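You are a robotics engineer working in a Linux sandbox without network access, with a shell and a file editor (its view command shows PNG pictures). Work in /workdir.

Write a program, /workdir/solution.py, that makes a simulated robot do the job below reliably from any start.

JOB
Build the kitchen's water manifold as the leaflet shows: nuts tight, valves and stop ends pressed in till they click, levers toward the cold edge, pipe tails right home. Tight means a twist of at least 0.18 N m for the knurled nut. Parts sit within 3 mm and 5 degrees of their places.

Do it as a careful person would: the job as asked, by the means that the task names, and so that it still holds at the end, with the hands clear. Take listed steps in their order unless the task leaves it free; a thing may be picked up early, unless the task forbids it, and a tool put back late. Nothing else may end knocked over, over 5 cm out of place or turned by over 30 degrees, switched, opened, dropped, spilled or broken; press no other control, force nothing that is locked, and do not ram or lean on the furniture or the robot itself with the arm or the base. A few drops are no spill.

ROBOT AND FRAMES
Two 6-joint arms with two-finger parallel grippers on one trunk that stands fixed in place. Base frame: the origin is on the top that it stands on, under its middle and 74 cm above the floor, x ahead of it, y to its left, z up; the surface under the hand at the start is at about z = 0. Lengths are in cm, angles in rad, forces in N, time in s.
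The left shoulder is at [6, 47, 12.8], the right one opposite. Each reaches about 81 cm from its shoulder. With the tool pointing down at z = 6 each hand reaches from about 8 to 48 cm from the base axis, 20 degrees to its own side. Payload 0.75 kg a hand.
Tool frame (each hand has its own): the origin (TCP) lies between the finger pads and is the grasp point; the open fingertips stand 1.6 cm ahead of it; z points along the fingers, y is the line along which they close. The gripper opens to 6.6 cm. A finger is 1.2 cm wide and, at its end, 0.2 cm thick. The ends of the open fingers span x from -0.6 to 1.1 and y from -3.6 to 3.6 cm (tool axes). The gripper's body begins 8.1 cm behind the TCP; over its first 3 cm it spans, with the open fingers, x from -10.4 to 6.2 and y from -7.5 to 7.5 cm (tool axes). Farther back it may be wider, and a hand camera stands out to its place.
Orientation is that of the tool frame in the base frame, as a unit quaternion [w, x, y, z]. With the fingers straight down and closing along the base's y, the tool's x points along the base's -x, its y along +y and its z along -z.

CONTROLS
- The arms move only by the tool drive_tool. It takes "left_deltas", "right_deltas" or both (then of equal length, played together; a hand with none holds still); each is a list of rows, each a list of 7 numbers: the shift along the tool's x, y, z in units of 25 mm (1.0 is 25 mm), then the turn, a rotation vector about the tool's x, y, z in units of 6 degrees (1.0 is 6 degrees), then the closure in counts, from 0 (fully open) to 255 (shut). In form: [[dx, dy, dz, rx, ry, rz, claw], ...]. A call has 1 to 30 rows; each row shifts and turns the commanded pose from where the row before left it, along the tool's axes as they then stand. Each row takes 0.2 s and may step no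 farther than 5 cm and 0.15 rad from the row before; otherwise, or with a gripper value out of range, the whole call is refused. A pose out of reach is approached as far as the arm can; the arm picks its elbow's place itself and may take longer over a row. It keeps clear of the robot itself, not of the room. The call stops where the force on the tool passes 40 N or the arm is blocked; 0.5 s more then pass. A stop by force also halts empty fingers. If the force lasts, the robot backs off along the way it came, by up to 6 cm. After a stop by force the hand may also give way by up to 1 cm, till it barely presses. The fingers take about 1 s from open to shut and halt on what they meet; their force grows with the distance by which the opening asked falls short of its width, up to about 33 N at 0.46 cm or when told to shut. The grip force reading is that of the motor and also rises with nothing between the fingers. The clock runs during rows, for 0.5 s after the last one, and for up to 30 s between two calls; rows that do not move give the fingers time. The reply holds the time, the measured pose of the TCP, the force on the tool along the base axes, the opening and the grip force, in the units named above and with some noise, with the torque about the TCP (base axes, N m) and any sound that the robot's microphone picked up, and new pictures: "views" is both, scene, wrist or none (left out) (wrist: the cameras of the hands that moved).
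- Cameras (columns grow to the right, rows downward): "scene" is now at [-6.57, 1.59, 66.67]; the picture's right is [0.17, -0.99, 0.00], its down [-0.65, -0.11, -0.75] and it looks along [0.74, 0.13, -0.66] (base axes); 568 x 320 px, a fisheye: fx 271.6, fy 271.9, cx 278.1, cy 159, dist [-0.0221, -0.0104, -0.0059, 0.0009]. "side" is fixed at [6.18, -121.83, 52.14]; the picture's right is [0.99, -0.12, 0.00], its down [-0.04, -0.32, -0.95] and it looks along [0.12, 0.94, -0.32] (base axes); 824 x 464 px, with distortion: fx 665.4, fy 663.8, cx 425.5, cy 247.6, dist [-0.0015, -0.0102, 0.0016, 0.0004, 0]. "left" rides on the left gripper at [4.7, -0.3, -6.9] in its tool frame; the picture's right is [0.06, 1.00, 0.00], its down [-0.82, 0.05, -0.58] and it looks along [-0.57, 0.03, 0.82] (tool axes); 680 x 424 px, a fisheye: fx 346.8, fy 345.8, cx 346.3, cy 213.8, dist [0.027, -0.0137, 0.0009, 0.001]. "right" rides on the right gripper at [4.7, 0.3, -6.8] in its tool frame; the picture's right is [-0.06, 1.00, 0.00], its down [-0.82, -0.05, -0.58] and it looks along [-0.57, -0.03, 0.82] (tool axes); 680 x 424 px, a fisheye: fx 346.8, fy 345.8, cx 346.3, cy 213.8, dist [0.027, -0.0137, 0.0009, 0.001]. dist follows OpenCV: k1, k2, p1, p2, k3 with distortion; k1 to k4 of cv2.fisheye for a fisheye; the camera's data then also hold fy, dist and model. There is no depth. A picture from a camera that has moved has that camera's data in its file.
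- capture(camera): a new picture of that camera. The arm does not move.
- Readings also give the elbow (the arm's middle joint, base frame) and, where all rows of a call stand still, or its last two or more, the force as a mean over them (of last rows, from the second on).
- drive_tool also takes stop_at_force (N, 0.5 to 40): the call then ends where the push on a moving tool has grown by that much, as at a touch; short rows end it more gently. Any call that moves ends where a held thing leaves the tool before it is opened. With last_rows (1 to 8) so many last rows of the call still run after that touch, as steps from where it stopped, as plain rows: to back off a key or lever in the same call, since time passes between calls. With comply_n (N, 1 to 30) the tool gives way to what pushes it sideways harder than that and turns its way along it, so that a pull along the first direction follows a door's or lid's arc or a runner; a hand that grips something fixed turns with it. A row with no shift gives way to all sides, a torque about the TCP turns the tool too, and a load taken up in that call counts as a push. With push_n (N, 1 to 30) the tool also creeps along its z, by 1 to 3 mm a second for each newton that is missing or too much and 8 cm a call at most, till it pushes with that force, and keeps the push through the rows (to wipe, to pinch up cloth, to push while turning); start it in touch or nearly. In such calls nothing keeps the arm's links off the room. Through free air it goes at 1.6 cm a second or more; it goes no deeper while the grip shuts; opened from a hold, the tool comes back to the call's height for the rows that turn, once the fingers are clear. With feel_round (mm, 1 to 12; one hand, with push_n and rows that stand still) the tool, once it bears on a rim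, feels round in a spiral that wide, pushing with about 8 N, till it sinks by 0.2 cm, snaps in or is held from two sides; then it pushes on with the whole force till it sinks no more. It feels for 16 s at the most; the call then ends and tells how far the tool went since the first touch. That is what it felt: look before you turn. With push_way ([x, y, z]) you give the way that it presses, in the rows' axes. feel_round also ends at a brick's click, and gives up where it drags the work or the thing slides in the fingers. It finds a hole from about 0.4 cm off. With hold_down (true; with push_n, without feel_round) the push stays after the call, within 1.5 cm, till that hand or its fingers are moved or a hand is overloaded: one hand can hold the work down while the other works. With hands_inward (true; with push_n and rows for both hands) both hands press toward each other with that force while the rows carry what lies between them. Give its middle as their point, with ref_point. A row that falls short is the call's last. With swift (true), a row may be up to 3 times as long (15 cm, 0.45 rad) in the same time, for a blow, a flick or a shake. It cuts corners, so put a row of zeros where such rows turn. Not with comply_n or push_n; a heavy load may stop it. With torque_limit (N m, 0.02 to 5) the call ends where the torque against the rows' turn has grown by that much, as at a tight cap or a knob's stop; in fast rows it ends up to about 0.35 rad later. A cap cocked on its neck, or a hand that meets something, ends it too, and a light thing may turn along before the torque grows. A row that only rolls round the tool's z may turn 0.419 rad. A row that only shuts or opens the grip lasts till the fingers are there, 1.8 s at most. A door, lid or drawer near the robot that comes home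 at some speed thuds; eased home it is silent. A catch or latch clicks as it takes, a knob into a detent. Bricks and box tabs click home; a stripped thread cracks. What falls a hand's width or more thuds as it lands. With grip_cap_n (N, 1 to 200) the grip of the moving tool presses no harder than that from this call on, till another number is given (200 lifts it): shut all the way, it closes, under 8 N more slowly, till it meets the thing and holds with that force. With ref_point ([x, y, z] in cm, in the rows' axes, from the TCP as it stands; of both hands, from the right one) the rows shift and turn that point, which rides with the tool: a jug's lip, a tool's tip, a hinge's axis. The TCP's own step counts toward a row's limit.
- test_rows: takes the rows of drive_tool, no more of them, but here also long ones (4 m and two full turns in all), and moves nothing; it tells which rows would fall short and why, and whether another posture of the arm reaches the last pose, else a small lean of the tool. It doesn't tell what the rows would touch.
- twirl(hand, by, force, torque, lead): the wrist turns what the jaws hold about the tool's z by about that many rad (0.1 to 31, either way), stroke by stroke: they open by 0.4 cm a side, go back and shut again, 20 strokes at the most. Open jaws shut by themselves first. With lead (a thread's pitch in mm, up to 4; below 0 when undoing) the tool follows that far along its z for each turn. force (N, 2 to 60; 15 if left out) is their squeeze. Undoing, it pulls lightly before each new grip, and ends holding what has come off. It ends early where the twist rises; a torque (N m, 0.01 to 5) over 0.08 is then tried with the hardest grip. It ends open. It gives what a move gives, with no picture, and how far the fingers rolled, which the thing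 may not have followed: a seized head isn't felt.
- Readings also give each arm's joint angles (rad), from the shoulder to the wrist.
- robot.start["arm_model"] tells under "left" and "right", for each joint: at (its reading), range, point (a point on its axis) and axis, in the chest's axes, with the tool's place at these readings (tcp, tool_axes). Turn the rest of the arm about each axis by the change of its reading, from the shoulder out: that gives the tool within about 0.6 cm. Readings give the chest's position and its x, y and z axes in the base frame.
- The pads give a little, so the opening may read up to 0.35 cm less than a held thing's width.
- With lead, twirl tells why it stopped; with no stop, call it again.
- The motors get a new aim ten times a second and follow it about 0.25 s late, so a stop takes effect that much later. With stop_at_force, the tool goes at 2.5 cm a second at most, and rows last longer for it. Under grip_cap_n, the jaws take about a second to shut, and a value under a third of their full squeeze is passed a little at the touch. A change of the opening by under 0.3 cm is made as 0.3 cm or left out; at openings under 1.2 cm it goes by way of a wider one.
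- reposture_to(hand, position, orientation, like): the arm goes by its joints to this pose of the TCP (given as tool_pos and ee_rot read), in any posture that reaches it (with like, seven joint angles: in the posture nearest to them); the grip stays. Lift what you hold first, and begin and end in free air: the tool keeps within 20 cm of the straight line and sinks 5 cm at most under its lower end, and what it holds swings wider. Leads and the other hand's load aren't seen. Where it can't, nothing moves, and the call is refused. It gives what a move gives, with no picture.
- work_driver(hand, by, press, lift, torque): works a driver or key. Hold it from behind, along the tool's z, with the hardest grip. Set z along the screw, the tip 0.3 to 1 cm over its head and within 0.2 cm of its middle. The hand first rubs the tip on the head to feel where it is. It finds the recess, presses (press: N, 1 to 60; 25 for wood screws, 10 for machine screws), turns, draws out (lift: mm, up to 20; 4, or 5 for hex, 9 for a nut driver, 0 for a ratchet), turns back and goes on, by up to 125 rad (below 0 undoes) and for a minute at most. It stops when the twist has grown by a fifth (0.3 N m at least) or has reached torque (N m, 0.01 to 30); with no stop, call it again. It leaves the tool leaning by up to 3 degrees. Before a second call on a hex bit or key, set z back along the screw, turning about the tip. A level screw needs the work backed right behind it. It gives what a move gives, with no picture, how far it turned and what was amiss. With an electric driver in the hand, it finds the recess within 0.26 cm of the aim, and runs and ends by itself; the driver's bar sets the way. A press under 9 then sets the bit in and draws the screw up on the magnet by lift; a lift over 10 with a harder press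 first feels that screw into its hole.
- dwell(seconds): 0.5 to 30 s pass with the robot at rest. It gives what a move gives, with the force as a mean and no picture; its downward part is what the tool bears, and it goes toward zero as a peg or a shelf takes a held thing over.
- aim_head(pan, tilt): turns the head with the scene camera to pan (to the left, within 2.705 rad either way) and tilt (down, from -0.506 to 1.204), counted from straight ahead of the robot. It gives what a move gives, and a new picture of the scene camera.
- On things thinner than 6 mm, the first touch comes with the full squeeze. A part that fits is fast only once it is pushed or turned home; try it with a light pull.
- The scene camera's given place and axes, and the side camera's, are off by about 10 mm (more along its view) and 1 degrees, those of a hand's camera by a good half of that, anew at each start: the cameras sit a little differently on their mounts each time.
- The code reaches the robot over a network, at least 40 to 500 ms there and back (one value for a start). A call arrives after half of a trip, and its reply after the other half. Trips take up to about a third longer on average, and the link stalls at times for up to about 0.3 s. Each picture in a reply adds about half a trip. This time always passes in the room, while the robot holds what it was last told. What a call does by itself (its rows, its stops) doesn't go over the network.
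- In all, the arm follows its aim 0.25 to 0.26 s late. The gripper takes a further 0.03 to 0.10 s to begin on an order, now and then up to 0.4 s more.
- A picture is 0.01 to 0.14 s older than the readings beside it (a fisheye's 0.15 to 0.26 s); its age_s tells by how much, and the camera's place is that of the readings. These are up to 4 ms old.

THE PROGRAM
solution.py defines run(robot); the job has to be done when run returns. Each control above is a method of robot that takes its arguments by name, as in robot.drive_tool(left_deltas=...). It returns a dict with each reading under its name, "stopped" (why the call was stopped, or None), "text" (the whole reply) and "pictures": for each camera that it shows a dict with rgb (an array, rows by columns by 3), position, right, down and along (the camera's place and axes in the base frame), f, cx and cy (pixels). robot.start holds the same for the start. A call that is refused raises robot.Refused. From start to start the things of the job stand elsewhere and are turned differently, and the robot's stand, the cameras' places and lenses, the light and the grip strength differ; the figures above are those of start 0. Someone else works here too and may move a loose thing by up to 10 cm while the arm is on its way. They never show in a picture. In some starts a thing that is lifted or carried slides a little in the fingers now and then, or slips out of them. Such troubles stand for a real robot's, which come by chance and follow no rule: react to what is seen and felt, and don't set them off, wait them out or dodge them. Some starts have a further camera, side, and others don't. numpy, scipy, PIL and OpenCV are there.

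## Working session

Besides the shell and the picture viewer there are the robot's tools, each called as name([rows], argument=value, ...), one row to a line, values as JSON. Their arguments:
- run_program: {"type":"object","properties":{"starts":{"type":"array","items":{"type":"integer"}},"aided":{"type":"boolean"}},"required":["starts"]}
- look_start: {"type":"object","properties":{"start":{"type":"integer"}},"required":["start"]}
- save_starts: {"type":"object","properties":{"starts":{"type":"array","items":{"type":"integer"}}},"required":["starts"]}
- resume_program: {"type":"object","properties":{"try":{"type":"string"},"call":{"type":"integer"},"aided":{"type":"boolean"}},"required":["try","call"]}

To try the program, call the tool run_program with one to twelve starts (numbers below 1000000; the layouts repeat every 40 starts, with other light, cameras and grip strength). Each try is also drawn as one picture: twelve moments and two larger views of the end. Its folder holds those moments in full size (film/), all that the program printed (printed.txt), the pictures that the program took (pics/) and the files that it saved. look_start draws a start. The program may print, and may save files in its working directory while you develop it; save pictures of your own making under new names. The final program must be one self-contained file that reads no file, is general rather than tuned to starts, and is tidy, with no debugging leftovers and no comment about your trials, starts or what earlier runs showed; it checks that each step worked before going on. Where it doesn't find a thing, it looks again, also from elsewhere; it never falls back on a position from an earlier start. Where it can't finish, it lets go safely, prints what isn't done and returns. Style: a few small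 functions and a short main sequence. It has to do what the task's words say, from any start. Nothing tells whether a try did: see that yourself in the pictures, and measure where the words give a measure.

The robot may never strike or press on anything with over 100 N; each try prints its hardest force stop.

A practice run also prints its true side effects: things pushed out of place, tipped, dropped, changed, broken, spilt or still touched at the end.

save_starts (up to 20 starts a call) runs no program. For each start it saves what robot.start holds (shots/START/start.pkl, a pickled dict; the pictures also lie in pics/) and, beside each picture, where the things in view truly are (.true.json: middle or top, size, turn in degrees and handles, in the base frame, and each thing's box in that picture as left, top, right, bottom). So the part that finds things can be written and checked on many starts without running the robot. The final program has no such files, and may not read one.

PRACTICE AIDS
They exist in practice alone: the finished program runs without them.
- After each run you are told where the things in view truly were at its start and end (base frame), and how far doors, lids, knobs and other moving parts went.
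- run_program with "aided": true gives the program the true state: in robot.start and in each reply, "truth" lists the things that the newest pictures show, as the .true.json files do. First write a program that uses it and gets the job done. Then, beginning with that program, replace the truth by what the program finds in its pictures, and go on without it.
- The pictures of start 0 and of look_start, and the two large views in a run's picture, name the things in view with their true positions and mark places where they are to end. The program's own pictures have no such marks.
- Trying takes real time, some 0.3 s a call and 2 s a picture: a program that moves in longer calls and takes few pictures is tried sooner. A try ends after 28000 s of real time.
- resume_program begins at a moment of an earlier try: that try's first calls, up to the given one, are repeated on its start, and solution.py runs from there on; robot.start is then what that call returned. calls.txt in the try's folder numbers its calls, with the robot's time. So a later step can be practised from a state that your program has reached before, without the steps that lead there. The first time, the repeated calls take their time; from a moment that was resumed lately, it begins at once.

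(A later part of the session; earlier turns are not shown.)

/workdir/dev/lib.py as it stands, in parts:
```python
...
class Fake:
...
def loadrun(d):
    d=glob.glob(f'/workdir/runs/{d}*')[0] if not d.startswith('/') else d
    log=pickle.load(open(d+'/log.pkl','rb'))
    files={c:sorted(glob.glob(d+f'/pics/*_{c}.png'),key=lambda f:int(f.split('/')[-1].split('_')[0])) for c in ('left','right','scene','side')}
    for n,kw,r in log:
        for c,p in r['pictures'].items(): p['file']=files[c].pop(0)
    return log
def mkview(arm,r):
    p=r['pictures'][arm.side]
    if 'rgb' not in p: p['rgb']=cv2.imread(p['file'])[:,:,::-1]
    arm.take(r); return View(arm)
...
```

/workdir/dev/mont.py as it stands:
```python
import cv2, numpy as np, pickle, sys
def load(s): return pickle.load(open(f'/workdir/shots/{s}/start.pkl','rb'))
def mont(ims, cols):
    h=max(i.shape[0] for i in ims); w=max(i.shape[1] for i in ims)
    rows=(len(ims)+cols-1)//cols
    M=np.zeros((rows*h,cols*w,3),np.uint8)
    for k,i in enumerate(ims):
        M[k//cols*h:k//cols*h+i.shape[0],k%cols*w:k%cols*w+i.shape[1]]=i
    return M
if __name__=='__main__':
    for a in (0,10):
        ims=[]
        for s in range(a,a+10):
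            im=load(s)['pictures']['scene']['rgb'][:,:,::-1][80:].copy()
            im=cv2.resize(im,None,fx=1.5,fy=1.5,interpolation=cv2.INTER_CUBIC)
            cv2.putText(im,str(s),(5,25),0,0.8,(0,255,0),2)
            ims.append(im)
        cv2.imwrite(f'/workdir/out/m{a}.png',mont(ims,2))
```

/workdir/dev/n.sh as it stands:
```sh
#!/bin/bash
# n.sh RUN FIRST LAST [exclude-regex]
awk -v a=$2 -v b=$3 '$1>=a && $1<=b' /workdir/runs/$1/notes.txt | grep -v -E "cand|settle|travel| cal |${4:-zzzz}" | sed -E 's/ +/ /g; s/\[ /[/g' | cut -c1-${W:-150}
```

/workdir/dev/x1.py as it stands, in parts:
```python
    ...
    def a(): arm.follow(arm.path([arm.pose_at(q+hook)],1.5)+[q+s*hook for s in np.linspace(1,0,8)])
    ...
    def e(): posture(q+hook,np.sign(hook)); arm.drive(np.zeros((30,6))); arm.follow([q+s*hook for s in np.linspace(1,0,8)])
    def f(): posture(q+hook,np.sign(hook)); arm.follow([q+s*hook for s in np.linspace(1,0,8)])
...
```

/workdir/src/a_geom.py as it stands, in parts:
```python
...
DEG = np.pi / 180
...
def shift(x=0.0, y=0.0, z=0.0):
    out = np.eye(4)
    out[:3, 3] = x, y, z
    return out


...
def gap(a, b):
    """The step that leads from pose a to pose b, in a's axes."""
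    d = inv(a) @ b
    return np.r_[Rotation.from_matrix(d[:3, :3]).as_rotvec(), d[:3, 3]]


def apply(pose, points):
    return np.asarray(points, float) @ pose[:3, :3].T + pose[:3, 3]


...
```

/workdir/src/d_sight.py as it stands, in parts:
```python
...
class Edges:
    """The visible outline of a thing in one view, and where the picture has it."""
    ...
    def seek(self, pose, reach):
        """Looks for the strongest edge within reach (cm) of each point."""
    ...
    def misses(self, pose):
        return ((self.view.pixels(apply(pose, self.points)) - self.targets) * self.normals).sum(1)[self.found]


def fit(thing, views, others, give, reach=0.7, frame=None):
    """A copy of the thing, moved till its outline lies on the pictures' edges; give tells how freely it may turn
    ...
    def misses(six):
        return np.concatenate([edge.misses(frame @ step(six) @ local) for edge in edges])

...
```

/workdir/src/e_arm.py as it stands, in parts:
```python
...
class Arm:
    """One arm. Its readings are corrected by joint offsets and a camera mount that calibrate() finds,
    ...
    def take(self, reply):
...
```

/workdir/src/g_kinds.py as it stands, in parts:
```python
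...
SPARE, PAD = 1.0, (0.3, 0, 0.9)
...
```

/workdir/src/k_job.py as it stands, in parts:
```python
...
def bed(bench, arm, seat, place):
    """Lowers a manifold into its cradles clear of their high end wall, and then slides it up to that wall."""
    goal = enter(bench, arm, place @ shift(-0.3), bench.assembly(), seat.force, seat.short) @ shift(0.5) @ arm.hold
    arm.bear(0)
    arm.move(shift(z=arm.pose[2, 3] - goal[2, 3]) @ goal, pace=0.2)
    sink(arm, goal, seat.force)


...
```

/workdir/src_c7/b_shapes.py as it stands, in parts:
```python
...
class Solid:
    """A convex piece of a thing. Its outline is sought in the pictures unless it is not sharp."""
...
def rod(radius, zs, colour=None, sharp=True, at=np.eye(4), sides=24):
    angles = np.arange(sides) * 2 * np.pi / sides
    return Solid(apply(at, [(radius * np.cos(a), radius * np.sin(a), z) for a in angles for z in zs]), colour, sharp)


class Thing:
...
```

```bash
cd /workdir; for s in 81 83 85 86 90 100 105; do echo "== $s"; grep -E "  (back|stroke|twists)|RESULT nut" runs/028_start$s/notes.txt | python3 -c "
import sys,re
out=''
for l in sys.stdin:
    n=re.findall(r'-?\d+\.\d*|True|False',l)
    if 'back' in l: out+=' | b%+.2f(%.2f)'%(float(n[5]),(float(n[3])**2+float(n[4])**2)**.5)
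    elif 'stroke' in l: out+=' s%+.2f(%.2f)%s'%(float(n[5]),(float(n[3])**2+float(n[4])**2)**.5,'!%.1f'%float(n[-1]) if n[-2]=='True' else '')
    elif 'twists' in l: out+=' T%.2f'%max(map(float,n[:-1]))
    else: print(out,'=>',n[-1]); out=''
"; done
```

```text
== 81
 | b-0.10(0.19) s+0.02(0.22) | b-0.07(0.10) s+0.07(0.06) | b-0.09(0.12) s+0.04(0.12) | b-0.06(0.14) s+0.09(0.13) | b+0.01(0.14) s+0.11(0.15) | b+0.06(0.22) s+0.23(0.18)!4.6 | b-0.31(0.21) s-0.32(0.13)!0.0 T0.36 => 0.41
 | b+0.16(0.10) s+0.31(0.11) | b-0.10(0.17) s+0.05(0.18) | b+0.01(0.28) s+0.20(0.23) | b+0.05(0.09) s+0.19(0.11) | b+0.08(0.13) s+0.24(0.09) | b-0.07(0.13) s+0.05(0.18)!4.6 | b-0.03(0.13) s-0.01(0.18)!0.1 T0.37 => 0.26
== 83
 | b-0.03(0.26) s+0.02(0.27) | b-0.03(0.09) s+0.05(0.08) | b-0.04(0.18) s+0.11(0.04) | b+0.07(0.12) s+0.22(0.11) | b-0.05(0.18) s+0.10(0.03) | b-0.00(0.11) s+0.17(0.17)!4.4 | b-0.16(0.21) s-0.16(0.16)!0.1 T0.36 => 0.36
 | b-0.48(0.01) s-0.34(0.05) | b-0.25(0.04) s-0.15(0.04) | b-0.30(0.11) s-0.18(0.06) | b-0.38(0.09) s-0.29(0.04) | b-0.14(0.04) s-0.07(0.06) | b-0.22(0.14) s-0.16(0.11)!4.6 | b-0.29(0.28) s-0.29(0.40)!0.2 T0.35 => 0.35
== 85
 | b-0.15(0.02) s-0.00(0.08) | b-0.12(0.10) s+0.04(0.07) | b-0.04(0.13) s+0.06(0.09) | b+0.01(0.11) s+0.14(0.11) | b+0.06(0.17) s+0.26(0.13) | b-0.15(0.06) s-0.04(0.08)!5.6 | b-0.13(0.17) s-0.14(0.18)!0.2 T0.41 => 0.21
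 | b+0.22(0.09) s+0.39(0.05) | b-0.11(0.18) s+0.04(0.14) | b+0.03(0.27) s+0.17(0.27) | b-0.26(0.21) s-0.13(0.32) | b-0.38(0.22) s-0.35(0.30) | b+0.46(0.34) s+0.52(0.25)!0.9 T0.51 => 0.05
== 86
 | b-0.14(0.22) s-0.04(0.26) | b-0.09(0.13) s+0.02(0.17) | b-0.07(0.10) s+0.05(0.20) | b-0.05(0.23) s+0.06(0.20) | b+0.05(0.14) s+0.17(0.17) | b-0.21(0.03) s-0.14(0.14)!4.7 | b-0.25(0.20) s-0.28(0.33)!0.1 T0.37 => 0.24
 | b+0.02(0.05) s+0.19(0.11) | b-0.02(0.13) s+0.08(0.07) | b+0.06(0.04) s+0.26(0.08) | b-0.01(0.10) s+0.17(0.19) | b-0.03(0.04) s+0.08(0.13) | b+0.04(0.13) s+0.21(0.17) | b+0.10(0.07) s+0.15(0.05)!1.4 T0.36 => 0.07
== 90
 | b+0.03(0.08) s+0.23(0.17) | b+0.04(0.04) s+0.21(0.12) | b+0.00(0.04) s+0.15(0.11) | b+0.14(0.23) s+0.32(0.08) | b+0.02(0.10) s+0.24(0.09) | b+0.00(0.11) s+0.15(0.16)!4.2 | b-0.26(0.22) s-0.26(0.28)!0.1 T0.37 => 0.39
 | b-0.02(0.06) s+0.09(0.09) | b-0.06(0.13) s+0.09(0.18) | b-0.03(0.24) s+0.11(0.22) | b-0.09(0.04) s+0.08(0.12) | b+0.07(0.05) s+0.30(0.17) | b-0.12(0.07) s-0.01(0.17)!4.2 | b+0.03(0.25) s+0.06(0.22)!0.0 T0.34 => 0.12
== 100
 | b+0.04(0.14) s-0.11(0.29) | b+0.12(0.05) s+0.02(0.32) | b+0.13(0.10) s+0.37(0.34) | b+0.38(0.25) s+0.55(0.31)!1.1 T0.32 => 0.1
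 | b-0.19(0.13) s-0.02(0.02) | b-0.01(0.13) s+0.06(0.06) | b+0.07(0.17) s+0.15(0.10) | b-0.20(0.15) s-0.11(0.04) | b-0.11(0.10) s-0.02(0.06) | b+0.01(0.16) s+0.12(0.17)!4.3 | b-0.13(0.22) s-0.12(0.21)!0.1 T0.39 => 0.37
== 105
 | b+0.04(0.04) s+0.11(0.09) | b+0.17(0.21) s+0.25(0.21) | b+0.08(0.13) s+0.10(0.11) | b+0.11(0.15) s+0.19(0.12) | b+0.03(0.19) s+0.11(0.18) | b+0.16(0.07) s+0.27(0.11)!4.4 | b-0.01(0.16) s-0.02(0.17)!0.0 T0.38 => 0.24
 | b-0.10(0.01) s-0.02(0.13) | b-0.14(0.08) s-0.03(0.12) | b-0.15(0.13) s-0.04(0.13) | b-0.16(0.15) s-0.06(0.15) | b-0.19(0.04) s-0.06(0.12) | b-0.18(0.11) s-0.10(0.31)!4.1 | b-0.24(0.27) s-0.20(0.70)!0.2 | b-0.20(0.21) s-0.19(0.35)!0.0 | b+0.13(0.11) s+0.15(0.20)!0.0 T0.44 => -0.1
```

```bash
cd /workdir; cat runs/028_start85/calls.txt | grep -c reposture; grep reposture runs/028_start85/calls.txt | head -3 | cut -c1-250; grep -i refus runs/028_start*/calls.txt | head -5 | cut -c1-300; python3 - <<'E'
import pickle,glob,numpy as np
T=[]
for d in sorted(glob.glob('runs/028_start*')):
    L=pickle.load(open(d+'/log.pkl','rb'))
    for i in range(1,len(L)):
        if L[i][0]=='reposture_to':
            T.append((L[i][2]['time']-L[i-1][2]['time'],d,i,L[i][2]['stopped'],L[i][2]['text'].splitlines()[0][:150]))
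print(len(T)); import collections; print(collections.Counter(t[4][:40] for t in T).most_common(5)); print(collections.Counter(t[3] for t in T))
print(T[5][4])
E
```

```text
111
1 0.8 s reposture_to
3 6.5 s reposture_to
30 129.8 s reposture_to
1740
[('time: 0.8', 6), ('time: 0.9', 4), ('time: 147.0', 3), ('time: 153.8', 3), ('time: 2173.9', 3)]
Counter({None: 1740})
time: 161.6
```

```bash
cd /workdir; for s in 81 82 83 84 85 86 90 105; do echo "== $s"; grep -E "MISHAP|STOP" runs/028_start$s/notes.txt | cut -c1-110; done; grep -h "RESULT.*manifold" runs/028_start*/notes.txt | sed -E 's/ +/ /g' | cut -c1-100 | awk '{printf "%s; ", $0; if (NR%2==0) print ""}' | sed 's/RESULT//g; s/manifold//g' | head -14
```

```text
== 81
250   STOP stopped in row 7 (left hand): the torque grew by the amount asked; the commanded pose is now the me
261   STOP stopped in row 3 (left hand): the torque grew by the amount asked; the commanded pose is now the me
365   STOP stopped in row 7 (left hand): the torque grew by the amount asked; the commanded pose is now the me
373   STOP stopped in row 3 (left hand): the torque grew by the amount asked; the commanded pose is now the me
488 MISHAP the blue valve is not home
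775 MISHAP the right arm does not reach its place
1066 MISHAP the pipe does not go in
1072 MISHAP the pipe has slid in the fingers
== 82
255   STOP stopped in row 7 (left hand): the torque grew by the amount asked; the commanded pose is now the me
265   STOP stopped in row 3 (left hand): the torque grew by the amount asked; the commanded pose is now the me
282 MISHAP the nut is not home
342   STOP stopped in row 2 (left hand): the torque grew by the amount asked; the commanded pose is now the me
444   STOP stopped in row 30 (left hand): the torque grew by the amount asked; the commanded pose is now the m
451   STOP stopped in row 3 (left hand): the torque grew by the amount asked; the commanded pose is now the me
472   STOP stopped in row 1 (left hand): the force on the tool passed its limit at 40 N (the readings are from
472 MISHAP the left arm stopped in row 1 (left hand): the force on the tool passed its limit at 40 N (the read
585   STOP stopped in row 2 (right hand): the force on the tool passed its limit at 40 N (the readings are fro
585 MISHAP the right arm stopped in row 2 (right hand): the force on the tool passed its limit at 40 N (the re
876 MISHAP the right arm does not reach its place
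926 MISHAP no stop end is to be had
== 83
330   STOP stopped in row 6 (left hand): the torque grew by the amount asked; the commanded pose is now the me
341   STOP stopped in row 3 (left hand): the torque grew by the amount asked; the commanded pose is now the me
463   STOP stopped in row 7 (right hand): the torque grew by the amount asked; the commanded pose is now the m
473   STOP stopped in row 3 (right hand): the torque grew by the amount asked; the commanded pose is now the m
513 MISHAP the right arm does not get to its place
557   STOP stopped in row 2 (right hand): the force on the tool passed its limit at 40 N (the readings are fro
== 84
68 MISHAP the hot manifold has slid in the fingers
284   STOP stopped in row 6 (left hand): the torque grew by the amount asked; the commanded pose is now the me
294   STOP stopped in row 2 (left hand): the torque grew by the amount asked; the commanded pose is now the me
518   STOP stopped in row 4 (left hand): the torque grew by the amount asked; the commanded pose is now the me
541   STOP stopped in row 3 (left hand): the torque grew by the amount asked; the commanded pose is now the me
568 MISHAP the red valve has slid in the fingers
808   STOP stopped in row 4 (left hand): the force on the tool passed its limit at 41 N (the readings are from
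808 MISHAP the left arm stopped in row 4 (left hand): the force on the tool passed its limit at 41 N (the read
839 MISHAP the blue valve has slid in the fingers
905 MISHAP the blue valve is not home
== 85
179 MISHAP the fingers missed the clamp
347   STOP stopped in row 3 (left hand): the torque grew by the amount asked; the commanded pose is now the me
485   STOP stopped in row 9 (left hand): the torque grew by the amount asked; the commanded pose is now the me
543   STOP stopped in row 2 (right hand): the force on the tool passed its limit at 40 N (the readings are fro
563   STOP stopped in row 2 (right hand): the force on the tool passed its limit at 40 N (the readings are fro
568 MISHAP the red valve is not home
== 86
285   STOP stopped in row 8 (left hand): the torque grew by the amount asked; the commanded pose is now the me
295   STOP stopped in row 3 (left hand): the torque grew by the amount asked; the commanded pose is now the me
406   STOP stopped in row 12 (left hand): the torque grew by the amount asked; the commanded pose is now the m
446 MISHAP the red valve has slid in the fingers
== 90
170 MISHAP the fingers missed the clamp
375   STOP stopped in row 4 (left hand): the torque grew by the amount asked; the commanded pose is now the me
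386   STOP stopped in row 3 (left hand): the torque grew by the amount asked; the commanded pose is now the me
511   STOP stopped in row 4 (right hand): the torque grew by the amount asked; the commanded pose is now the m
522   STOP stopped in row 2 (right hand): the torque grew by the amount asked; the commanded pose is now the m
554 MISHAP the red valve has slid in the fingers
573 MISHAP the red valve has slid in the fingers
764 MISHAP the blue valve is not where it was
== 105
186 MISHAP the fingers missed the clamp
336   STOP stopped in row 6 (left hand): the torque grew by the amount asked; the commanded pose is now the me
346   STOP stopped in row 2 (left hand): the torque grew by the amount asked; the commanded pose is now the me
436   STOP stopped in row 3 (left hand): the torque grew by the amount asked; the commanded pose is now the me
446   STOP stopped in row 3 (left hand): the torque grew by the amount asked; the commanded pose is now the me
451   STOP stopped in row 1 (left hand): the held thing left the tool; the commanded pose is now the measured 
451 MISHAP the nut slipped out of the fingers
510   STOP stopped in row 2 (left hand): the torque grew by the amount asked; the commanded pose is now the me
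522 MISHAP the nut slipped out of the fingers
524   STOP stopped in row 2 (left hand): the held thing left the tool; the commanded pose is now the measured 
524 MISHAP the left arm stopped in row 2 (left hand): the held thing left the tool; the commanded pose is now 
588   STOP stopped in row 2 (right hand): the torque grew by the amount asked; the commanded pose is now the m
844 MISHAP the right arm does not reach its place
884 MISHAP the right arm does not reach its place
902 MISHAP the stop end is out of reach
95  hot  0 4.0 0.87 215 [-0.33 -0.3 0.09 0.06 -0.03 -0.08]; 209  cold  0 -4.0 0.89 236 [-0.3 0.26 -0.1 -0.06 -0.02 -0.12]; 
97  hot  0 4.0 0.88 223 [-0.25 -0.22 -0.05 0.04 -0.01 -0.09]; 145  cold  0 -4.0 0.81 192 [ 0.04 -0.64 -0.04 0. 0.03 -0.03]; 
126  cold  0 -4.0 0.86 243 [ 0.45 1.36 0.01 -0.1 0.03 0.09]; 170  hot  0 4.0 0.87 205 [ 0.37 1.35 -0. -0.1 0.01 0.22]; 
89  cold  0 -4.0 0.65 210 [ 0.87 -0.6 -0.05 -0.13 0.04 -0.08]; 114  hot  0 4.0 0.95 224 [ 0.19 -0.2 0.08 0.02 0. -0.03]; 
89  cold  0 -4.0 0.89 231 [-0.1 -0.05 0.12 0.02 -0.01 -0.04]; 125  hot  0 4.0 0.92 218 [ 0.13 0.13 -0.04 -0.01 0.01 0.02]; 
101  hot  0 4.0 0.89 232 [-0.31 0.22 -0.13 -0.03 -0.03 0.05]; 141  cold  0 -4.0 0.8 221 [-0.57 0.22 -0.09 0.13 0.01 -0.05]; 
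103  hot  0 4.0 0.94 222 [ 0.45 0.07 0.02 -0.04 0.03 -0.03]; 130  cold  0 -4.0 0.76 217 [ 0.03 -0.8 -0.03 0.06 0. -0.2 ]; 
97  hot  0 4.0 0.86 211 [ 0.26 -0.4 -0.03 0.06 0.02 -0.11]; 143  cold  0 -4.0 0.75 207 [ 0.1 -0.3 0.06 0.11 0. -0.16]; 
95  hot  0 4.0 0.83 209 [-0.15 -0.42 0.01 0.05 -0.03 -0.08]; 125  cold  0 -4.0 0.75 213 [-0.16 -0.23 0.05 0.07 -0.03 -0.06]; 
95  hot  0 4.0 0.9 209 [-0.17 -0.03 0.08 0.03 -0.01 -0.01]; 128  cold  0 -4.0 0.81 199 [-0.49 -0.07 0.17 0. -0.03 0.05]; 
94  hot  0 4.0 0.91 242 [ 0.07 0.03 0. -0. 0.01 -0.03]; 134  cold  0 -4.0 0.81 220 [-0.55 0.2 -0.04 0.02 -0.04 -0.14]; 
104  hot  0 4.0 0.84 188 [-0.22 0.41 0.1 -0.09 -0.01 0.01]; 145  cold  0 -4.0 0.81 205 [-0.48 0.2 -0. 0.01 -0.01 0.09]; 
```

```bash
cd /workdir; W=135 dev/n.sh 028_start105 825 903 "lever|locate|mouth" | head -50; echo; W=135 dev/n.sh 028_start82 860 926 "lever|locate|mouth|lower" | head -30
```

```text
826 RESULT blue valve -7.2 -4.0 0.75 100 [0.17 0.1 1.24 -0.05 0.06 0.15]
826 cold edge 0 [0. 0. 0.] 0.06
829 RESULT blue valve -7.2 -4.0 0.79 141 [0.22 0.32 1.92 -0.09 -0.01 0.12]
829 checkpoint 12 t=1805 cpu=280
829 plan stop end 1.66 right lean 16.09 [34.87 7.3 4.33] False
835 spot stop end 0.89 42 [-0.52 -0.31 4.08 0.07 -0.05 -0.06]
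839 gripped 2.22 [0.44 0.01 0.12 -0.12 -0.09 0.01] [0.09 -0.24 0.07 -0.16 -0.06 0. ]
842 held 0.89 58 [-0.08 -4.43 -0.02 0.02 -0.03 0.06]
844 held 0.83 55 [-0.07 -0.12 0.03 -0.01 0.01 -0.01]
844 MISHAP the right arm does not reach its place
844 checkpoint 12 t=1840 cpu=284
848 plan stop end 0.31 right lean 10.82 [34.17 -0.73 4.11] False
850 held 0.89 51 [-0.01 -0.29 -0.06 0.01 -0. 0.05]
852 held 0.72 52 [-0.04 1.04 0.03 -0.04 0.02 -0.06]
857 lower 0.0 [-0.29 -0.33 0.2 0.02 -0.03 1.66] [-0.7 -1.8 -0.6] 
858 lower 0.0 [0.17 -0.39 0.21 0. 0.09 1.28] [-1.8 -3. 1.7] 
859 lower 0.0 [0.23 -0.54 0.21 0.05 0.1 1.2 ] [0.9 0.3 6. ] 
860 lower 0.0 [0.23 -0.54 0.3 0.14 0.02 0.86] [1.6 0.8 3.7] 
861 lower 0.0 [0.23 -0.55 0.16 0.15 0.04 0.5 ] [3.7 4.1 4.1] 
862 lower 0.0 [0.22 -0.55 0.14 0.17 0.03 0.25] [1.5 2.8 5.8] 
863 lower 0.0 [0.17 -0.66 0.24 0.15 0.05 0.08] [2.2 6.7 10.9] 
864 lower 0.0 [0.16 -0.66 0.23 0.14 0.05 0.06] [2.8 6.4 14.3] 
865 poke 16.0 [0.06 0.07 0.04] [3.3 6.8 17.7] False held
866 poke 19.0 [0.05 0.07 0.03] [1.2 4.6 17.2] False held
867 poke 22.0 [0.04 0.08 0.01] [5.3 10.4 21.7] False held
868 poke 25.0 [0.02 0.09 -0.06] [3.5 5.3 20.2] True held
872 RESULT stop end 7.2 -4.0 0.79 42 [-0.05 -0.13 -0.09 -0.01 0.04 -0.07]
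872 checkpoint 13 t=1883 cpu=290
872 plan stop end 2.04 right lean 15.27 [34.83 7.25 4.13] False
875 spot stop end 0.89 42 [-0.43 0. 3.99 0. 0.03 -0.06]
879 gripped 2.22 [0.32 -0.13 0.21 -0.13 -0.04 -0.05] [0.01 -0.25 0.16 -0.14 0.04 -0.04]
882 held 0.92 57 [0.14 -4.53 -0.06 0.03 -0. 0.02]
884 held 0.9 57 [0.08 -0.42 -0.01 0.05 -0. -0.04]
884 MISHAP the right arm does not reach its place
884 checkpoint 13 t=1911 cpu=296
888 plan stop end 4.64 right lean 11.19 [31. -16.95 1.2 ] False
890 held 0.87 58 [0.04 -0.24 -0.05 -0.01 -0.02 -0.02]
892 held 0.77 59 [0.07 0.41 -0.02 0.01 0. 0.02]
894 lower 0.0 [-0.02 -0.09 -0.12 -0.07 -0.03 1.38] [0.9 1. 3.1] 
895 lower 0.0 [-0.03 -0.07 -0.16 -0.05 -0.01 0.87] [1.5 0.4 3.3] 
896 lower 0.0 [0.08 -0.05 -0.19 -0.02 -0.04 0.35] [1.3 1.2 4.2] 
897 lower 0.0 [-0.15 -0.03 -0.34 0.03 -0.02 -0.06] [0.3 -1. 9. ] 
898 lower 0.0 [-0.3 0.01 0.05 0.04 -0.07 -0.11] [0.6 -0.1 15.5] 
902 MISHAP the stop end is out of reach
902 checkpoint 13 t=1941 cpu=300

861 RESULT blue valve 2.4 -4.0 0.75 139 [-0.85 -0.14 0.43 0.02 -0.11 0.24]
861 checkpoint 12 t=1892 cpu=263
861 plan stop end 1.95 right lean 15.91 [15.71 13.97 4.1 ] False
866 spot stop end 0.9 44 [-0.43 0.49 3.99 0.01 0.09 0. ]
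871 gripped 2.23 [-0.06 -0.14 0.08 -0.18 0.03 -0.16] [-0.08 -0.14 -0.07 -0.17 -0.06 -0.15]
874 held 0.93 63 [-0.01 -4.91 0.17 0.09 0.06 -0.14]
876 held 0.91 63 [0.15 -0.35 -0.03 0.02 0. -0.02]
876 MISHAP the right arm does not reach its place
876 checkpoint 12 t=1928 cpu=267
880 plan stop end 3.26 right lean 10.89 [20.1 -11.95 1.2 ] False
882 held 0.93 63 [0.02 0.01 0.08 -0.01 0.01 0.02]
884 held 0.78 63 [-0.01 0. 0.06 0.01 -0.01 -0.01]
894 plan stop end 0.81 left lean 7.71 [15.73 14.06 4.3 ] False
900 spot stop end 0.88 38 [0.88 -0.58 -1.34 -0.15 0.04 -0.06]
906 gripped 2.23 [0.34 -0.39 -0.02 -0.06 0.05 0.13] [0.3 -0.14 -0.12 -0.01 0.05 0.19]
909 held 0.74 53 [0.01 0.09 -0. -0.01 0.03 0.15]
911 held 0.69 54 [-0.01 0.24 0.14 -0.01 -0.03 -0.02]
919 poke 16.0 [-0. -0.03 0.22] [-0.7 2.9 16.7] False held
920 poke 19.0 [-0. -0.03 0.21] [0.5 -0.7 23.3] False held
921 poke 22.0 [-0. -0.03 0.2 ] [-0.7 0.1 22.1] False held
922 poke 25.0 [0.01 -0.02 0.11] [-1.6 3.2 19.4] True held
926 RESULT stop end 7.2 -4.0 0.82 40 [0.39 0.16 0.12 0. 0.01 0.13]
926 checkpoint 13 t=2011 cpu=275
926 MISHAP no stop end is to be had
926 checkpoint 13 t=2011 cpu=275
```

```bash
cd /workdir; cat dev/t23.py; cat dev/lib.py | head -60; cat dev/plan40.py
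```

```text
from t10 import *
# t23.py RUN ck call... : held part overlay (ck holds the arm's hold), fit from the ck's hold
run,ck=sys.argv[1],int(sys.argv[2]); V,cal,log=runviews(run,0)
d=pickle.load(open(f'/workdir/runs/{run}/ck{ck}.pkl','rb')); B=bench(run,ck,V); ims=[]
for c in map(int,sys.argv[3:]):
    v=[v for v in V if v.call==c][0]; a=d['arms'][v.arm.side=='right']; part=B.loose[a['held']]
    part.pose=v.tool@inv(a['hold']); pad=v.tool@shift(*PAD)
    for k in (-5,0,5):
        s=fit(part.at(pad@turn(y=k*DEG)@inv(pad)@part.pose),[v],B.things(part),(0.01,0.04,0.02,0.3,0.05,0.3),frame=pad)
        print(c,k,round(s.support,2),s.seen,gap(pad,s.pose@inv(part.pose)@pad)/U)
        ims.append(overlay(v,[s],B.things(part),zoom=1.5,crop=(520,520)))
save(ims,3)
import glob, pickle, sys, json
sys.path.insert(0,'/workdir/dev')
for _f in sorted(glob.glob('/workdir/src/[a-x]_*.py')): exec(compile(open(_f).read(),_f,'exec'))
from mont import mont, load
np.set_printoptions(precision=2, suppress=True, linewidth=200)
class Fake:
    def __init__(s,start): s.start=start
def loadrun(d):
    d=glob.glob(f'/workdir/runs/{d}*')[0] if not d.startswith('/') else d
    log=pickle.load(open(d+'/log.pkl','rb'))
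    files={c:sorted(glob.glob(d+f'/pics/*_{c}.png'),key=lambda f:int(f.split('/')[-1].split('_')[0])) for c in ('left','right','scene','side')}
    for n,kw,r in log:
        for c,p in r['pictures'].items(): p['file']=files[c].pop(0)
    return log
def mkview(arm,r):
    p=r['pictures'][arm.side]
    if 'rgb' not in p: p['rgb']=cv2.imread(p['file'])[:,:,::-1]
    arm.take(r); return View(arm)
def overlay(view,things,others=(),zoom=1,crop=None,reach=0.1,gamma=.75):
    im=(255*(view.rgb[:,:,::-1]/255)**gamma).astype(np.uint8); im=cv2.resize(im,None,fx=zoom,fy=zoom,interpolation=cv2.INTER_CUBIC); P=[]
    for t in things:
        e=Edges(view,t,[o for o in list(things)+list(others) if o is not t]); e.seek(t.pose,reach); uv=view.pixels(apply(t.pose,e.points)); P.append(uv)
        m=np.full(len(uv),9.); m[e.found]=e.misses(t.pose)
        for u,k in zip(uv,m): cv2.circle(im,(int((u[0]+.5)*zoom),int((u[1]+.5)*zoom)),1 if zoom>1.5 else 0,(0,255,0) if abs(k)<1.2 else (255,0,255),-1)
    if crop:
        c=(view.pixels(np.mean([apply(t.pose,np.vstack([s.corners for s in t.solids])).mean(0) for t in things],0))*zoom)
        im=cv2.getRectSubPix(im,crop,(float(c[0]),float(c[1])))
    return im
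def save(ims,cols,name='a'): cv2.imwrite(f'/workdir/out/{name}.png',mont(ims,cols))
def note(*a): print(*a)
def runviews(d,first=0):
    log=loadrun(d); st=log[0][2]; arms={s:Arm(Fake(st),s) for s in ('left','right')}
    cal=pickle.load(open(glob.glob(f'/workdir/runs/{d}*')[0]+'/cal.pkl','rb'))
    for s,a in arms.items(): a.offsets,a.mount=cal[s]
    V=[]
    for i,(n,kw,r) in enumerate(log):
        for s in r['pictures']:
            if s in arms and i>first and n!='capture': v=mkview(arms[s],r); v.call=i; V.append(v)
    return V,cal,log
def ortho(v,pose,xr,yr,res=.02,gamma=.7,grid=1):
    X=np.stack(np.meshgrid(np.arange(xr[0],xr[1],res),np.arange(yr[1],yr[0],-res),[0.]),-1)[:,:,0]
    o=cv2.remap(v.rgb,v.pixels(apply(pose,X)).astype(np.float32),None,cv2.INTER_CUBIC); o=(255*np.clip(o/255,0,1)**gamma).astype(np.uint8)[:,:,::-1].copy()
    for x in np.arange(np.ceil(xr[0]),xr[1],grid):
        u=int((x-xr[0])/res); cv2.putText(o,'%g'%x,(u-4,12),0,.35,(0,255,0))
        for y in np.arange(np.ceil(yr[0]),yr[1],grid): cv2.circle(o,(u,int((yr[1]-y)/res)),1,(0,255,0),-1)
    for y in np.arange(np.ceil(yr[0]),yr[1],grid): cv2.putText(o,'%g'%y,(0,int((yr[1]-y)/res)+3),0,.35,(0,255,0))
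    return o
U=np.array([DEG]*3+[1]*3)
from lib import *
import time
NAMES={'hot manifold':'hot manifold','cold manifold':'cold manifold','pipe tail':'pipe','bridge clamp':'clamp','red stem valve':'red valve','blue stem valve':'blue valve','stop end':'stop end'}
def world(s):
    st=load(s); T={}
    for f in glob.glob(f'/workdir/shots/{s}/pics/*.true.json'):
        d=json.load(open(f))
        for t in (d['things'] if isinstance(d,dict) else d): T[(t['name'],tuple(t['centre']))]=t
    T=list(T.values()); arms=[Arm(Fake(st),k) for k in ('left','right')]
    p=[t for t in T if 'plate' in t['name']][0]
    B=Bench(arms); B.plate=Thing('plate',plate(),shift(*p['centre'][:2])@turn(z=p['yaw']*DEG))
    pipes=[t['centre'] for t in T if t['name']=='pipe tail']; R=shift(max(c[0] for c in pipes)-6.4,max(c[1] for c in pipes)-10.8)
    B.rack=Thing('rack',rack(),R); B.fixtures.append(Thing('b',TRAY_AND_LEAFLET,R))
    def add(n,P): B.loose.append(Thing(n,KINDS[n].solids,P))
    for t in T:
        n=NAMES.get(t['name']); c=np.array(t['centre']); Y=turn(z=t['yaw']*DEG)
        if n and 'manifold' in n: add(n,shift(*c)@Y@shift(1.62,0,-2.15))
        if n=='clamp': add(n,shift(*c)@Y@turn(x=np.pi*(t['tilt']>90))@shift(z=-.7))
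        if n and 'valve' in n and t['tilt']>45: 
            th=Thing(n,KINDS[n].solids,np.eye(4)); P=Y@turn(z=LY)@lying(1.3,6,ROLL*DEG); add(n,shift(*(c-apply(P,(0,-.5,3)))[:2])@P)
    for k in range(6): add('pipe',R@shift(*[(0,-5.4),(0,-10.8),(6.4,10.8),(6.4,5.4),(6.4,0),(6.4,-5.4)][k],.8))
    add('stop end',R@shift(-6.4,-5.4,1.2)); add('stop end',R@shift(0,0,1.2))
    for n,spots in (('red valve',[(-6.4,10.8),(-6.4,5.4),(-6.4,0)]),('blue valve',[(0,10.8),(0,5.4),(-6.4,-10.8)])):
        for x,y in spots[:B.missing(n)]: add(n,R@shift(x,y,1.2)@turn(z=-np.pi/2))
    for x,y in (14.5,59),(14.5,56): add('nut',R@shift(x,y,.8))
    return B
LY=np.pi/2; ROLL=25
import lib; lib.note=lambda *a:None
if __name__=='__main__':
  for s in map(int,sys.argv[1:]):
    B=world(s); t0=time.time(); out=[]
    while seats:=B.due_seats():
        try: seat,part=choose(B)
        except Mishap: seat=seats[0]; part=[p for p in B.loose if p.name==seat.name][0]
        T=targets(B,seat,part); tag=''
        for _ in range(6):
            cost,*plan=Route(B,part,T).plan()
            if cost==np.inf: tag+='FAIL'; break
            arm,hold,place,taken=plan; tag+='%s%s'%('' if tag else '%.1f'%cost,arm.side[0]); arm.held,arm.hold,arm.width=part,hold['pose'],hold['width']
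            if place is None:
                tool=hand_pose((0,0,0),0); arm.opening=hold['width']; tool[2,3]=.3-apply(tool,bulk(arm))[:,2].min(); G=B.bare_spots(apply(tool,bulk(arm)),Relief(B.obstacles(part)))@tool; part.pose=G[arm.room(G).argmax()]@inv(arm.hold); arm.held=None; tag+='L'; print(middle(part),part.pose[2,:3])
            elif taken is not None: o=other(B,arm); arm.held=None; o.held,o.hold,o.width=part,taken['pose'],taken['width']; tag+='H'
            elif norm(place[:3,3]-T[0,:3,3])>.1: arm.held=None; part.pose=place; tag+='S'
            else: tag+='%.0f'%(np.arccos(-(place@hold['pose'])[2,2]-1e-9)/DEG); arm.held=None; break
        for a in B.arms: a.held=None
        part.pose=B.seat_pose(seat); B.loose.remove(part); B.fitted[seat]=part
        if len(tag)>5 or float(tag[:3] if tag[0]!='F' else 9)>.6 or seat.name=='nut' and tag[-1]!='0': out.append(seat.name[:3]+':'+tag)
    print(s,'%.0fs'%(time.time()-t0),' '.join(out),flush=True)
```

```bash
cd /workdir/dev; sed -i 's/zoom=1.5,crop=(520,520)/zoom=3,crop=(420,420)/' t23.py; python3 t23.py 028_start105 884 882 884
```

```text
882 -5 0.92 56 [ 0.05 -1.17 -0.   -0.01  0.   -0.01]
882 0 0.92 58 [ 0.04 -0.38  0.04 -0.03  0.    0.02]
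882 5 0.92 57 [ 0.04  0.45  0.03 -0.05  0.    0.04]
884 -5 0.9 58 [ 0.06 -0.72 -0.03  0.02  0.   -0.02]
884 0 0.9 57 [ 0.05 -0.06  0.01  0.    0.   -0.  ]
884 5 0.9 58 [ 0.07  0.8   0.08 -0.02 -0.    0.02]
```

View /workdir/out/a.png

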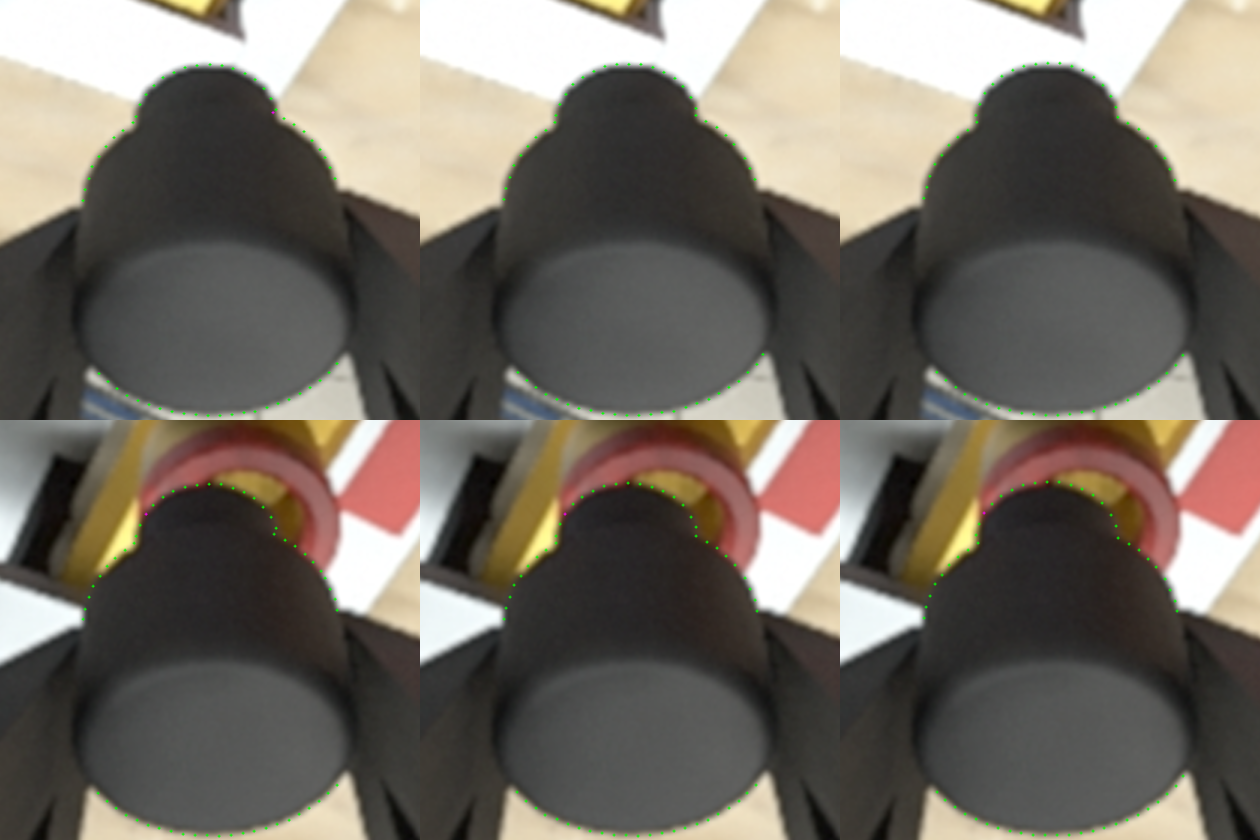

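```bash
cd /workdir/dev; cat > t37.py <<'E'
from lib import *
import re
S=[]
for d in sorted(glob.glob('/workdir/runs/028_start*')):
    L=open(d+'/notes.txt').read().splitlines(); calls=[]
    for i,l in enumerate(L):
        if 'spot stop end' in l:
            g=[m for m in L[i:i+12] if 'gripped' in m]; h=[m for m in L[i:i+16] if ' held ' in m]
            if g and h: calls.append((int(g[0].split()[0]),int(h[0].split()[0])))
    if not calls: continue
    log=loadrun(d); cal=pickle.load(open(d+'/cal.pkl','rb'))
    for g,h in calls[:2]:
        side=list(log[h][2]['pictures'])[0]; a=Arm(Fake(log[0][2]),side); a.offsets,a.mount=cal[side]
        a.take(log[g][2]); P=a.pose; pad=apply(P,PAD); hold=inv(shift(pad[0],pad[1],1.2))@P
        v=mkview(a,log[h][2]); S.append((v,v.tool@inv(hold),np.arccos(-P[2,2])/DEG))
def shape(ct,cb,zb,cs,top=3):
    def ring(*rz): return Solid(np.vstack([rod(r,(z,z+1e-3)).corners for r,z in rz]),'black')
    return [ring((1.19-cb,zb),(1.19,zb+cb),(1.19,top-ct),(1.19-ct,top)),ring((.75-cs,0),(.75,cs),(.75,zb))]
for p in [(0,0,1.5,0),(.1,0,1.5,0),(.2,0,1.5,0),(.1,.1,1.5,0),(.1,0,1.5,.1),(.15,.15,1.5,.1),(0,0,1.6,0),(.1,0,1.6,0),(.1,.1,1.6,.1),(0,0,1.4,0)]:
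    R=[]
    for v,pose,lean in S:
        pad=v.tool@shift(*PAD); t=Thing('stop end',shape(*p),pose)
        s=fit(t,[v],[],(0.01,0.1,0.02,0.3,0.05,0.3),.4,frame=pad); e=Edges(v,s,[]); e.seek(s.pose,.1)
        R.append([*(gap(pad,s.pose@inv(pose)@pad)/U)[[1,3,5]],s.support,np.median(abs(e.misses(s.pose)))])
    R=np.array(R); print(p,R.mean(0),R.std(0)[:3],flush=True)
print(np.array([s[2] for s in S]))
E
python3 t37.py
```

```text
(0, 0, 1.5, 0) [-3.65  0.05  0.17  0.83  0.2 ] [1.52 0.11 0.13]
(0.1, 0, 1.5, 0) [-3.64  0.1   0.03  0.83  0.16] [1.5  0.1  0.13]
(0.2, 0, 1.5, 0) [-3.69  0.15 -0.13  0.84  0.19] [1.69 0.1  0.14]
(0.1, 0.1, 1.5, 0) [-4.66  0.15 -0.04  0.84  0.19] [2.14 0.11 0.14]
(0.1, 0, 1.5, 0.1) [-2.54  0.09  0.03  0.84  0.15] [1.08 0.1  0.13]
(0.15, 0.15, 1.5, 0.1) [-4.4   0.21 -0.15  0.83  0.25] [1.81 0.11 0.14]
(0, 0, 1.6, 0) [-4.74  0.1   0.12  0.84  0.17] [1.99 0.11 0.13]
(0.1, 0, 1.6, 0) [-4.66  0.15 -0.04  0.84  0.19] [2.14 0.11 0.14]
(0.1, 0.1, 1.6, 0.1) [-4.79  0.21 -0.1   0.83  0.23] [2.14 0.11 0.14]
(0, 0, 1.4, 0) [-2.34 -0.    0.21  0.81  0.22] [0.99 0.11 0.1 ]
[16.44 16.51 16.17  9.03 15.26  7.33  0.47  0.3   0.14  0.03 16.5   1.28  6.65  0.3   0.86  0.86]
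```

```bash
cd /workdir/dev; sed -i 's/^for p in .*/for p in [(.1,0,1.5,.15),(.1,0,1.5,.2),(.1,0,1.5,.3),(.1,0,1.45,.15),(.1,0,1.4,.1),(.1,0,1.4,.15),(.1,.05,1.4,.15),(.1,0,1.3,.1)]:/' t37.py; python3 t37.py | head -8
```

```text
(0.1, 0, 1.5, 0.15) [-1.96  0.09  0.03  0.84  0.16] [1.08 0.1  0.13]
(0.1, 0, 1.5, 0.2) [-1.32  0.08  0.03  0.84  0.17] [1.3  0.1  0.13]
(0.1, 0, 1.5, 0.3) [-0.34  0.08  0.02  0.83  0.21] [2.28 0.1  0.13]
(0.1, 0, 1.45, 0.15) [-1.24  0.05  0.07  0.84  0.15] [0.98 0.1  0.13]
(0.1, 0, 1.4, 0.1) [-1.36  0.02  0.1   0.84  0.15] [0.95 0.1  0.12]
(0.1, 0, 1.4, 0.15) [-0.73  0.02  0.1   0.84  0.16] [1.35 0.1  0.12]
(0.1, 0.05, 1.4, 0.15) [-1.4   0.05  0.07  0.84  0.15] [1.11 0.1  0.12]
(0.1, 0, 1.3, 0.1) [-0.26 -0.04  0.17  0.84  0.18] [1.92 0.1  0.11]Exception ignored on flushing sys.stdout:
BrokenPipeError: [Errno 32] Broken pipe
```

```bash
cd /workdir; W=120 dev/n.sh 028_start81 455 490 "lever|locate|mouth|held [0-9]" | head -34; echo; W=120 dev/n.sh 028_start85 525 570 "lever|locate|mouth|held [0-9]" | head -40
```

```text
456 RESULT blue valve -2.4 -4.0 0.65 105 [-0.4 0.33 -0.12 0.09 0.36 0.63]
461 lower 0.0 [0.03 0.13 -0.53 -0.58 0.02 -0.92] [1. 2.8 5.6] 
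462 lower 0.0 [0.07 0.12 -0.41 -0.46 0.03 -0.56] [2.1 5.9 6.6] 
463 lower 0.0 [0.2 -0.74 -0.39 -0.63 0.08 -0.41] [5.8 15.3 14.4] 
464 poke 16.0 [-0.13 0.07 0.55] [-6.6 -14. 12. ] False 
465 poke 19.0 [-0.12 0.07 0.53] [4. 9.1 24.2] False 
466 poke 22.0 [-0.11 0.01 0.47] [-5.6 -12.4 18.6] False 
467 poke 25.0 [-0.1 -0.01 0.45] [-1.4 -5.6 22.9] False 
468 poke 28.0 [-0.1 -0.02 0.44] [-3. -6.1 25.5] False 
469 poke 31.0 [-0.1 -0.04 0.45] [3.9 9.5 35.4] False 
473 RESULT blue valve -2.4 -4.0 0.71 102 [-0.1 1.11 -0.06 -0.03 0.22 0.36]
477 lower 0.0 [-0.2 0.04 0.14 -0.48 0.03 -0.82] [2.6 4.4 4.5] 
478 lower 0.0 [-0.26 -0.27 -0.06 -0.37 0.05 -0.44] [2.3 3.6 8.2] 
479 lower 0.0 [-0.21 -0.53 -0.15 -0.44 0.05 -0.39] [3.9 8.2 9.9] 
480 poke 16.0 [-0.07 -0.14 0.5 ] [-6. -11.4 12.2] False 
481 poke 19.0 [-0.06 -0.15 0.49] [0.1 1.2 19.3] False 
482 poke 22.0 [-0.04 -0.15 0.48] [2.5 5.6 24.7] False 
483 poke 25.0 [-0.05 -0.27 0.42] [-3.8 -8. 19.1] False 
484 poke 28.0 [-0.03 -0.27 0.4 ] [7.6 17.6 31.9] False 
488 RESULT blue valve -2.4 -4.0 0.7 101 [-0.12 0.61 -0.1 -0.01 0.2 0.27]
488 MISHAP the blue valve is not home
488 checkpoint 7 t=1115 cpu=121

525 poke 19.0 [-0.05 -0.07 0.47] [0.7 4.2 15.3] False held
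526 poke 22.0 [-0.07 -0.11 0.43] [0.5 8.6 17.8] False held
527 poke 25.0 [-0.09 -0.14 0.4 ] [0.4 6.9 21.2] False held
528 poke 28.0 [-0.1 -0.15 0.39] [0. 1.9 20.6] False held
529 poke 31.0 [-0.11 -0.16 0.39] [0.2 1.1 22.7] False held
533 RESULT red valve -7.2 4.0 0.92 71 [0.22 -0.07 0.08 -0.03 -0.23 0.48]
536 lower 0.0 [-0.37 -0.26 0.05 0.12 0.1 -0.64] [4.4 21.9 5. ] 
537 lower 0.0 [0.04 0.46 -0.03 0.13 0.08 -0.59] [3.6 21.6 9.4] 
538 poke 16.0 [0.04 -0.11 0.59] [-1.8 -12.2 9.4] False 
539 poke 19.0 [0.02 -0.14 0.59] [1.6 9.4 20.6] False 
540 poke 22.0 [-0.03 -0.17 0.58] [-0.9 -6.9 14.5] False 
541 poke 25.0 [-0.04 -0.18 0.57] [-1.6 -6.1 17.6] False 
542 poke 28.0 [-0.05 -0.25 0.54] [-1.5 -12.8 15.5] False 
543 STOP stopped in row 2 (right hand): the force on the tool passed its limit at 40 N (the readings are from after the 
548 RESULT red valve -7.2 4.0 0.9 62 [0.05 0.06 0.08 -0.03 -0.21 0.52]
555 lower 0.0 [-0.43 -0.16 0.24 -0.07 0.32 -0.63] [4.7 24.9 6. ] 
556 lower 0.0 [-0.17 0.36 0.23 -0.08 0.32 -0.62] [5.2 22.1 9.1] 
557 poke 16.0 [0.3 -0.68 -0.36] [-2.1 -6.9 9.8] False 
558 poke 19.0 [0.29 -0.66 -0.37] [2.2 15.9 22.3] False 
559 poke 22.0 [0.28 -0.67 -0.38] [2.3 11.8 22.4] False 
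560 poke 25.0 [0.28 -0.68 -0.39] [0.8 2.4 20. ] False 
561 poke 28.0 [0.26 -0.7 -0.39] [-1.4 -7. 17.7] False 
562 poke 31.0 [0.27 -0.75 -0.46] [0.3 -8.1 19. ] False 
563 STOP stopped in row 2 (right hand): the force on the tool passed its limit at 40 N (the readings are from after the 
568 RESULT red valve -7.2 4.0 0.91 62 [0.03 -0. -0.01 -0.22 -0.13 0.48]
568 MISHAP the red valve is not home
568 checkpoint 6 t=1288 cpu=146
```

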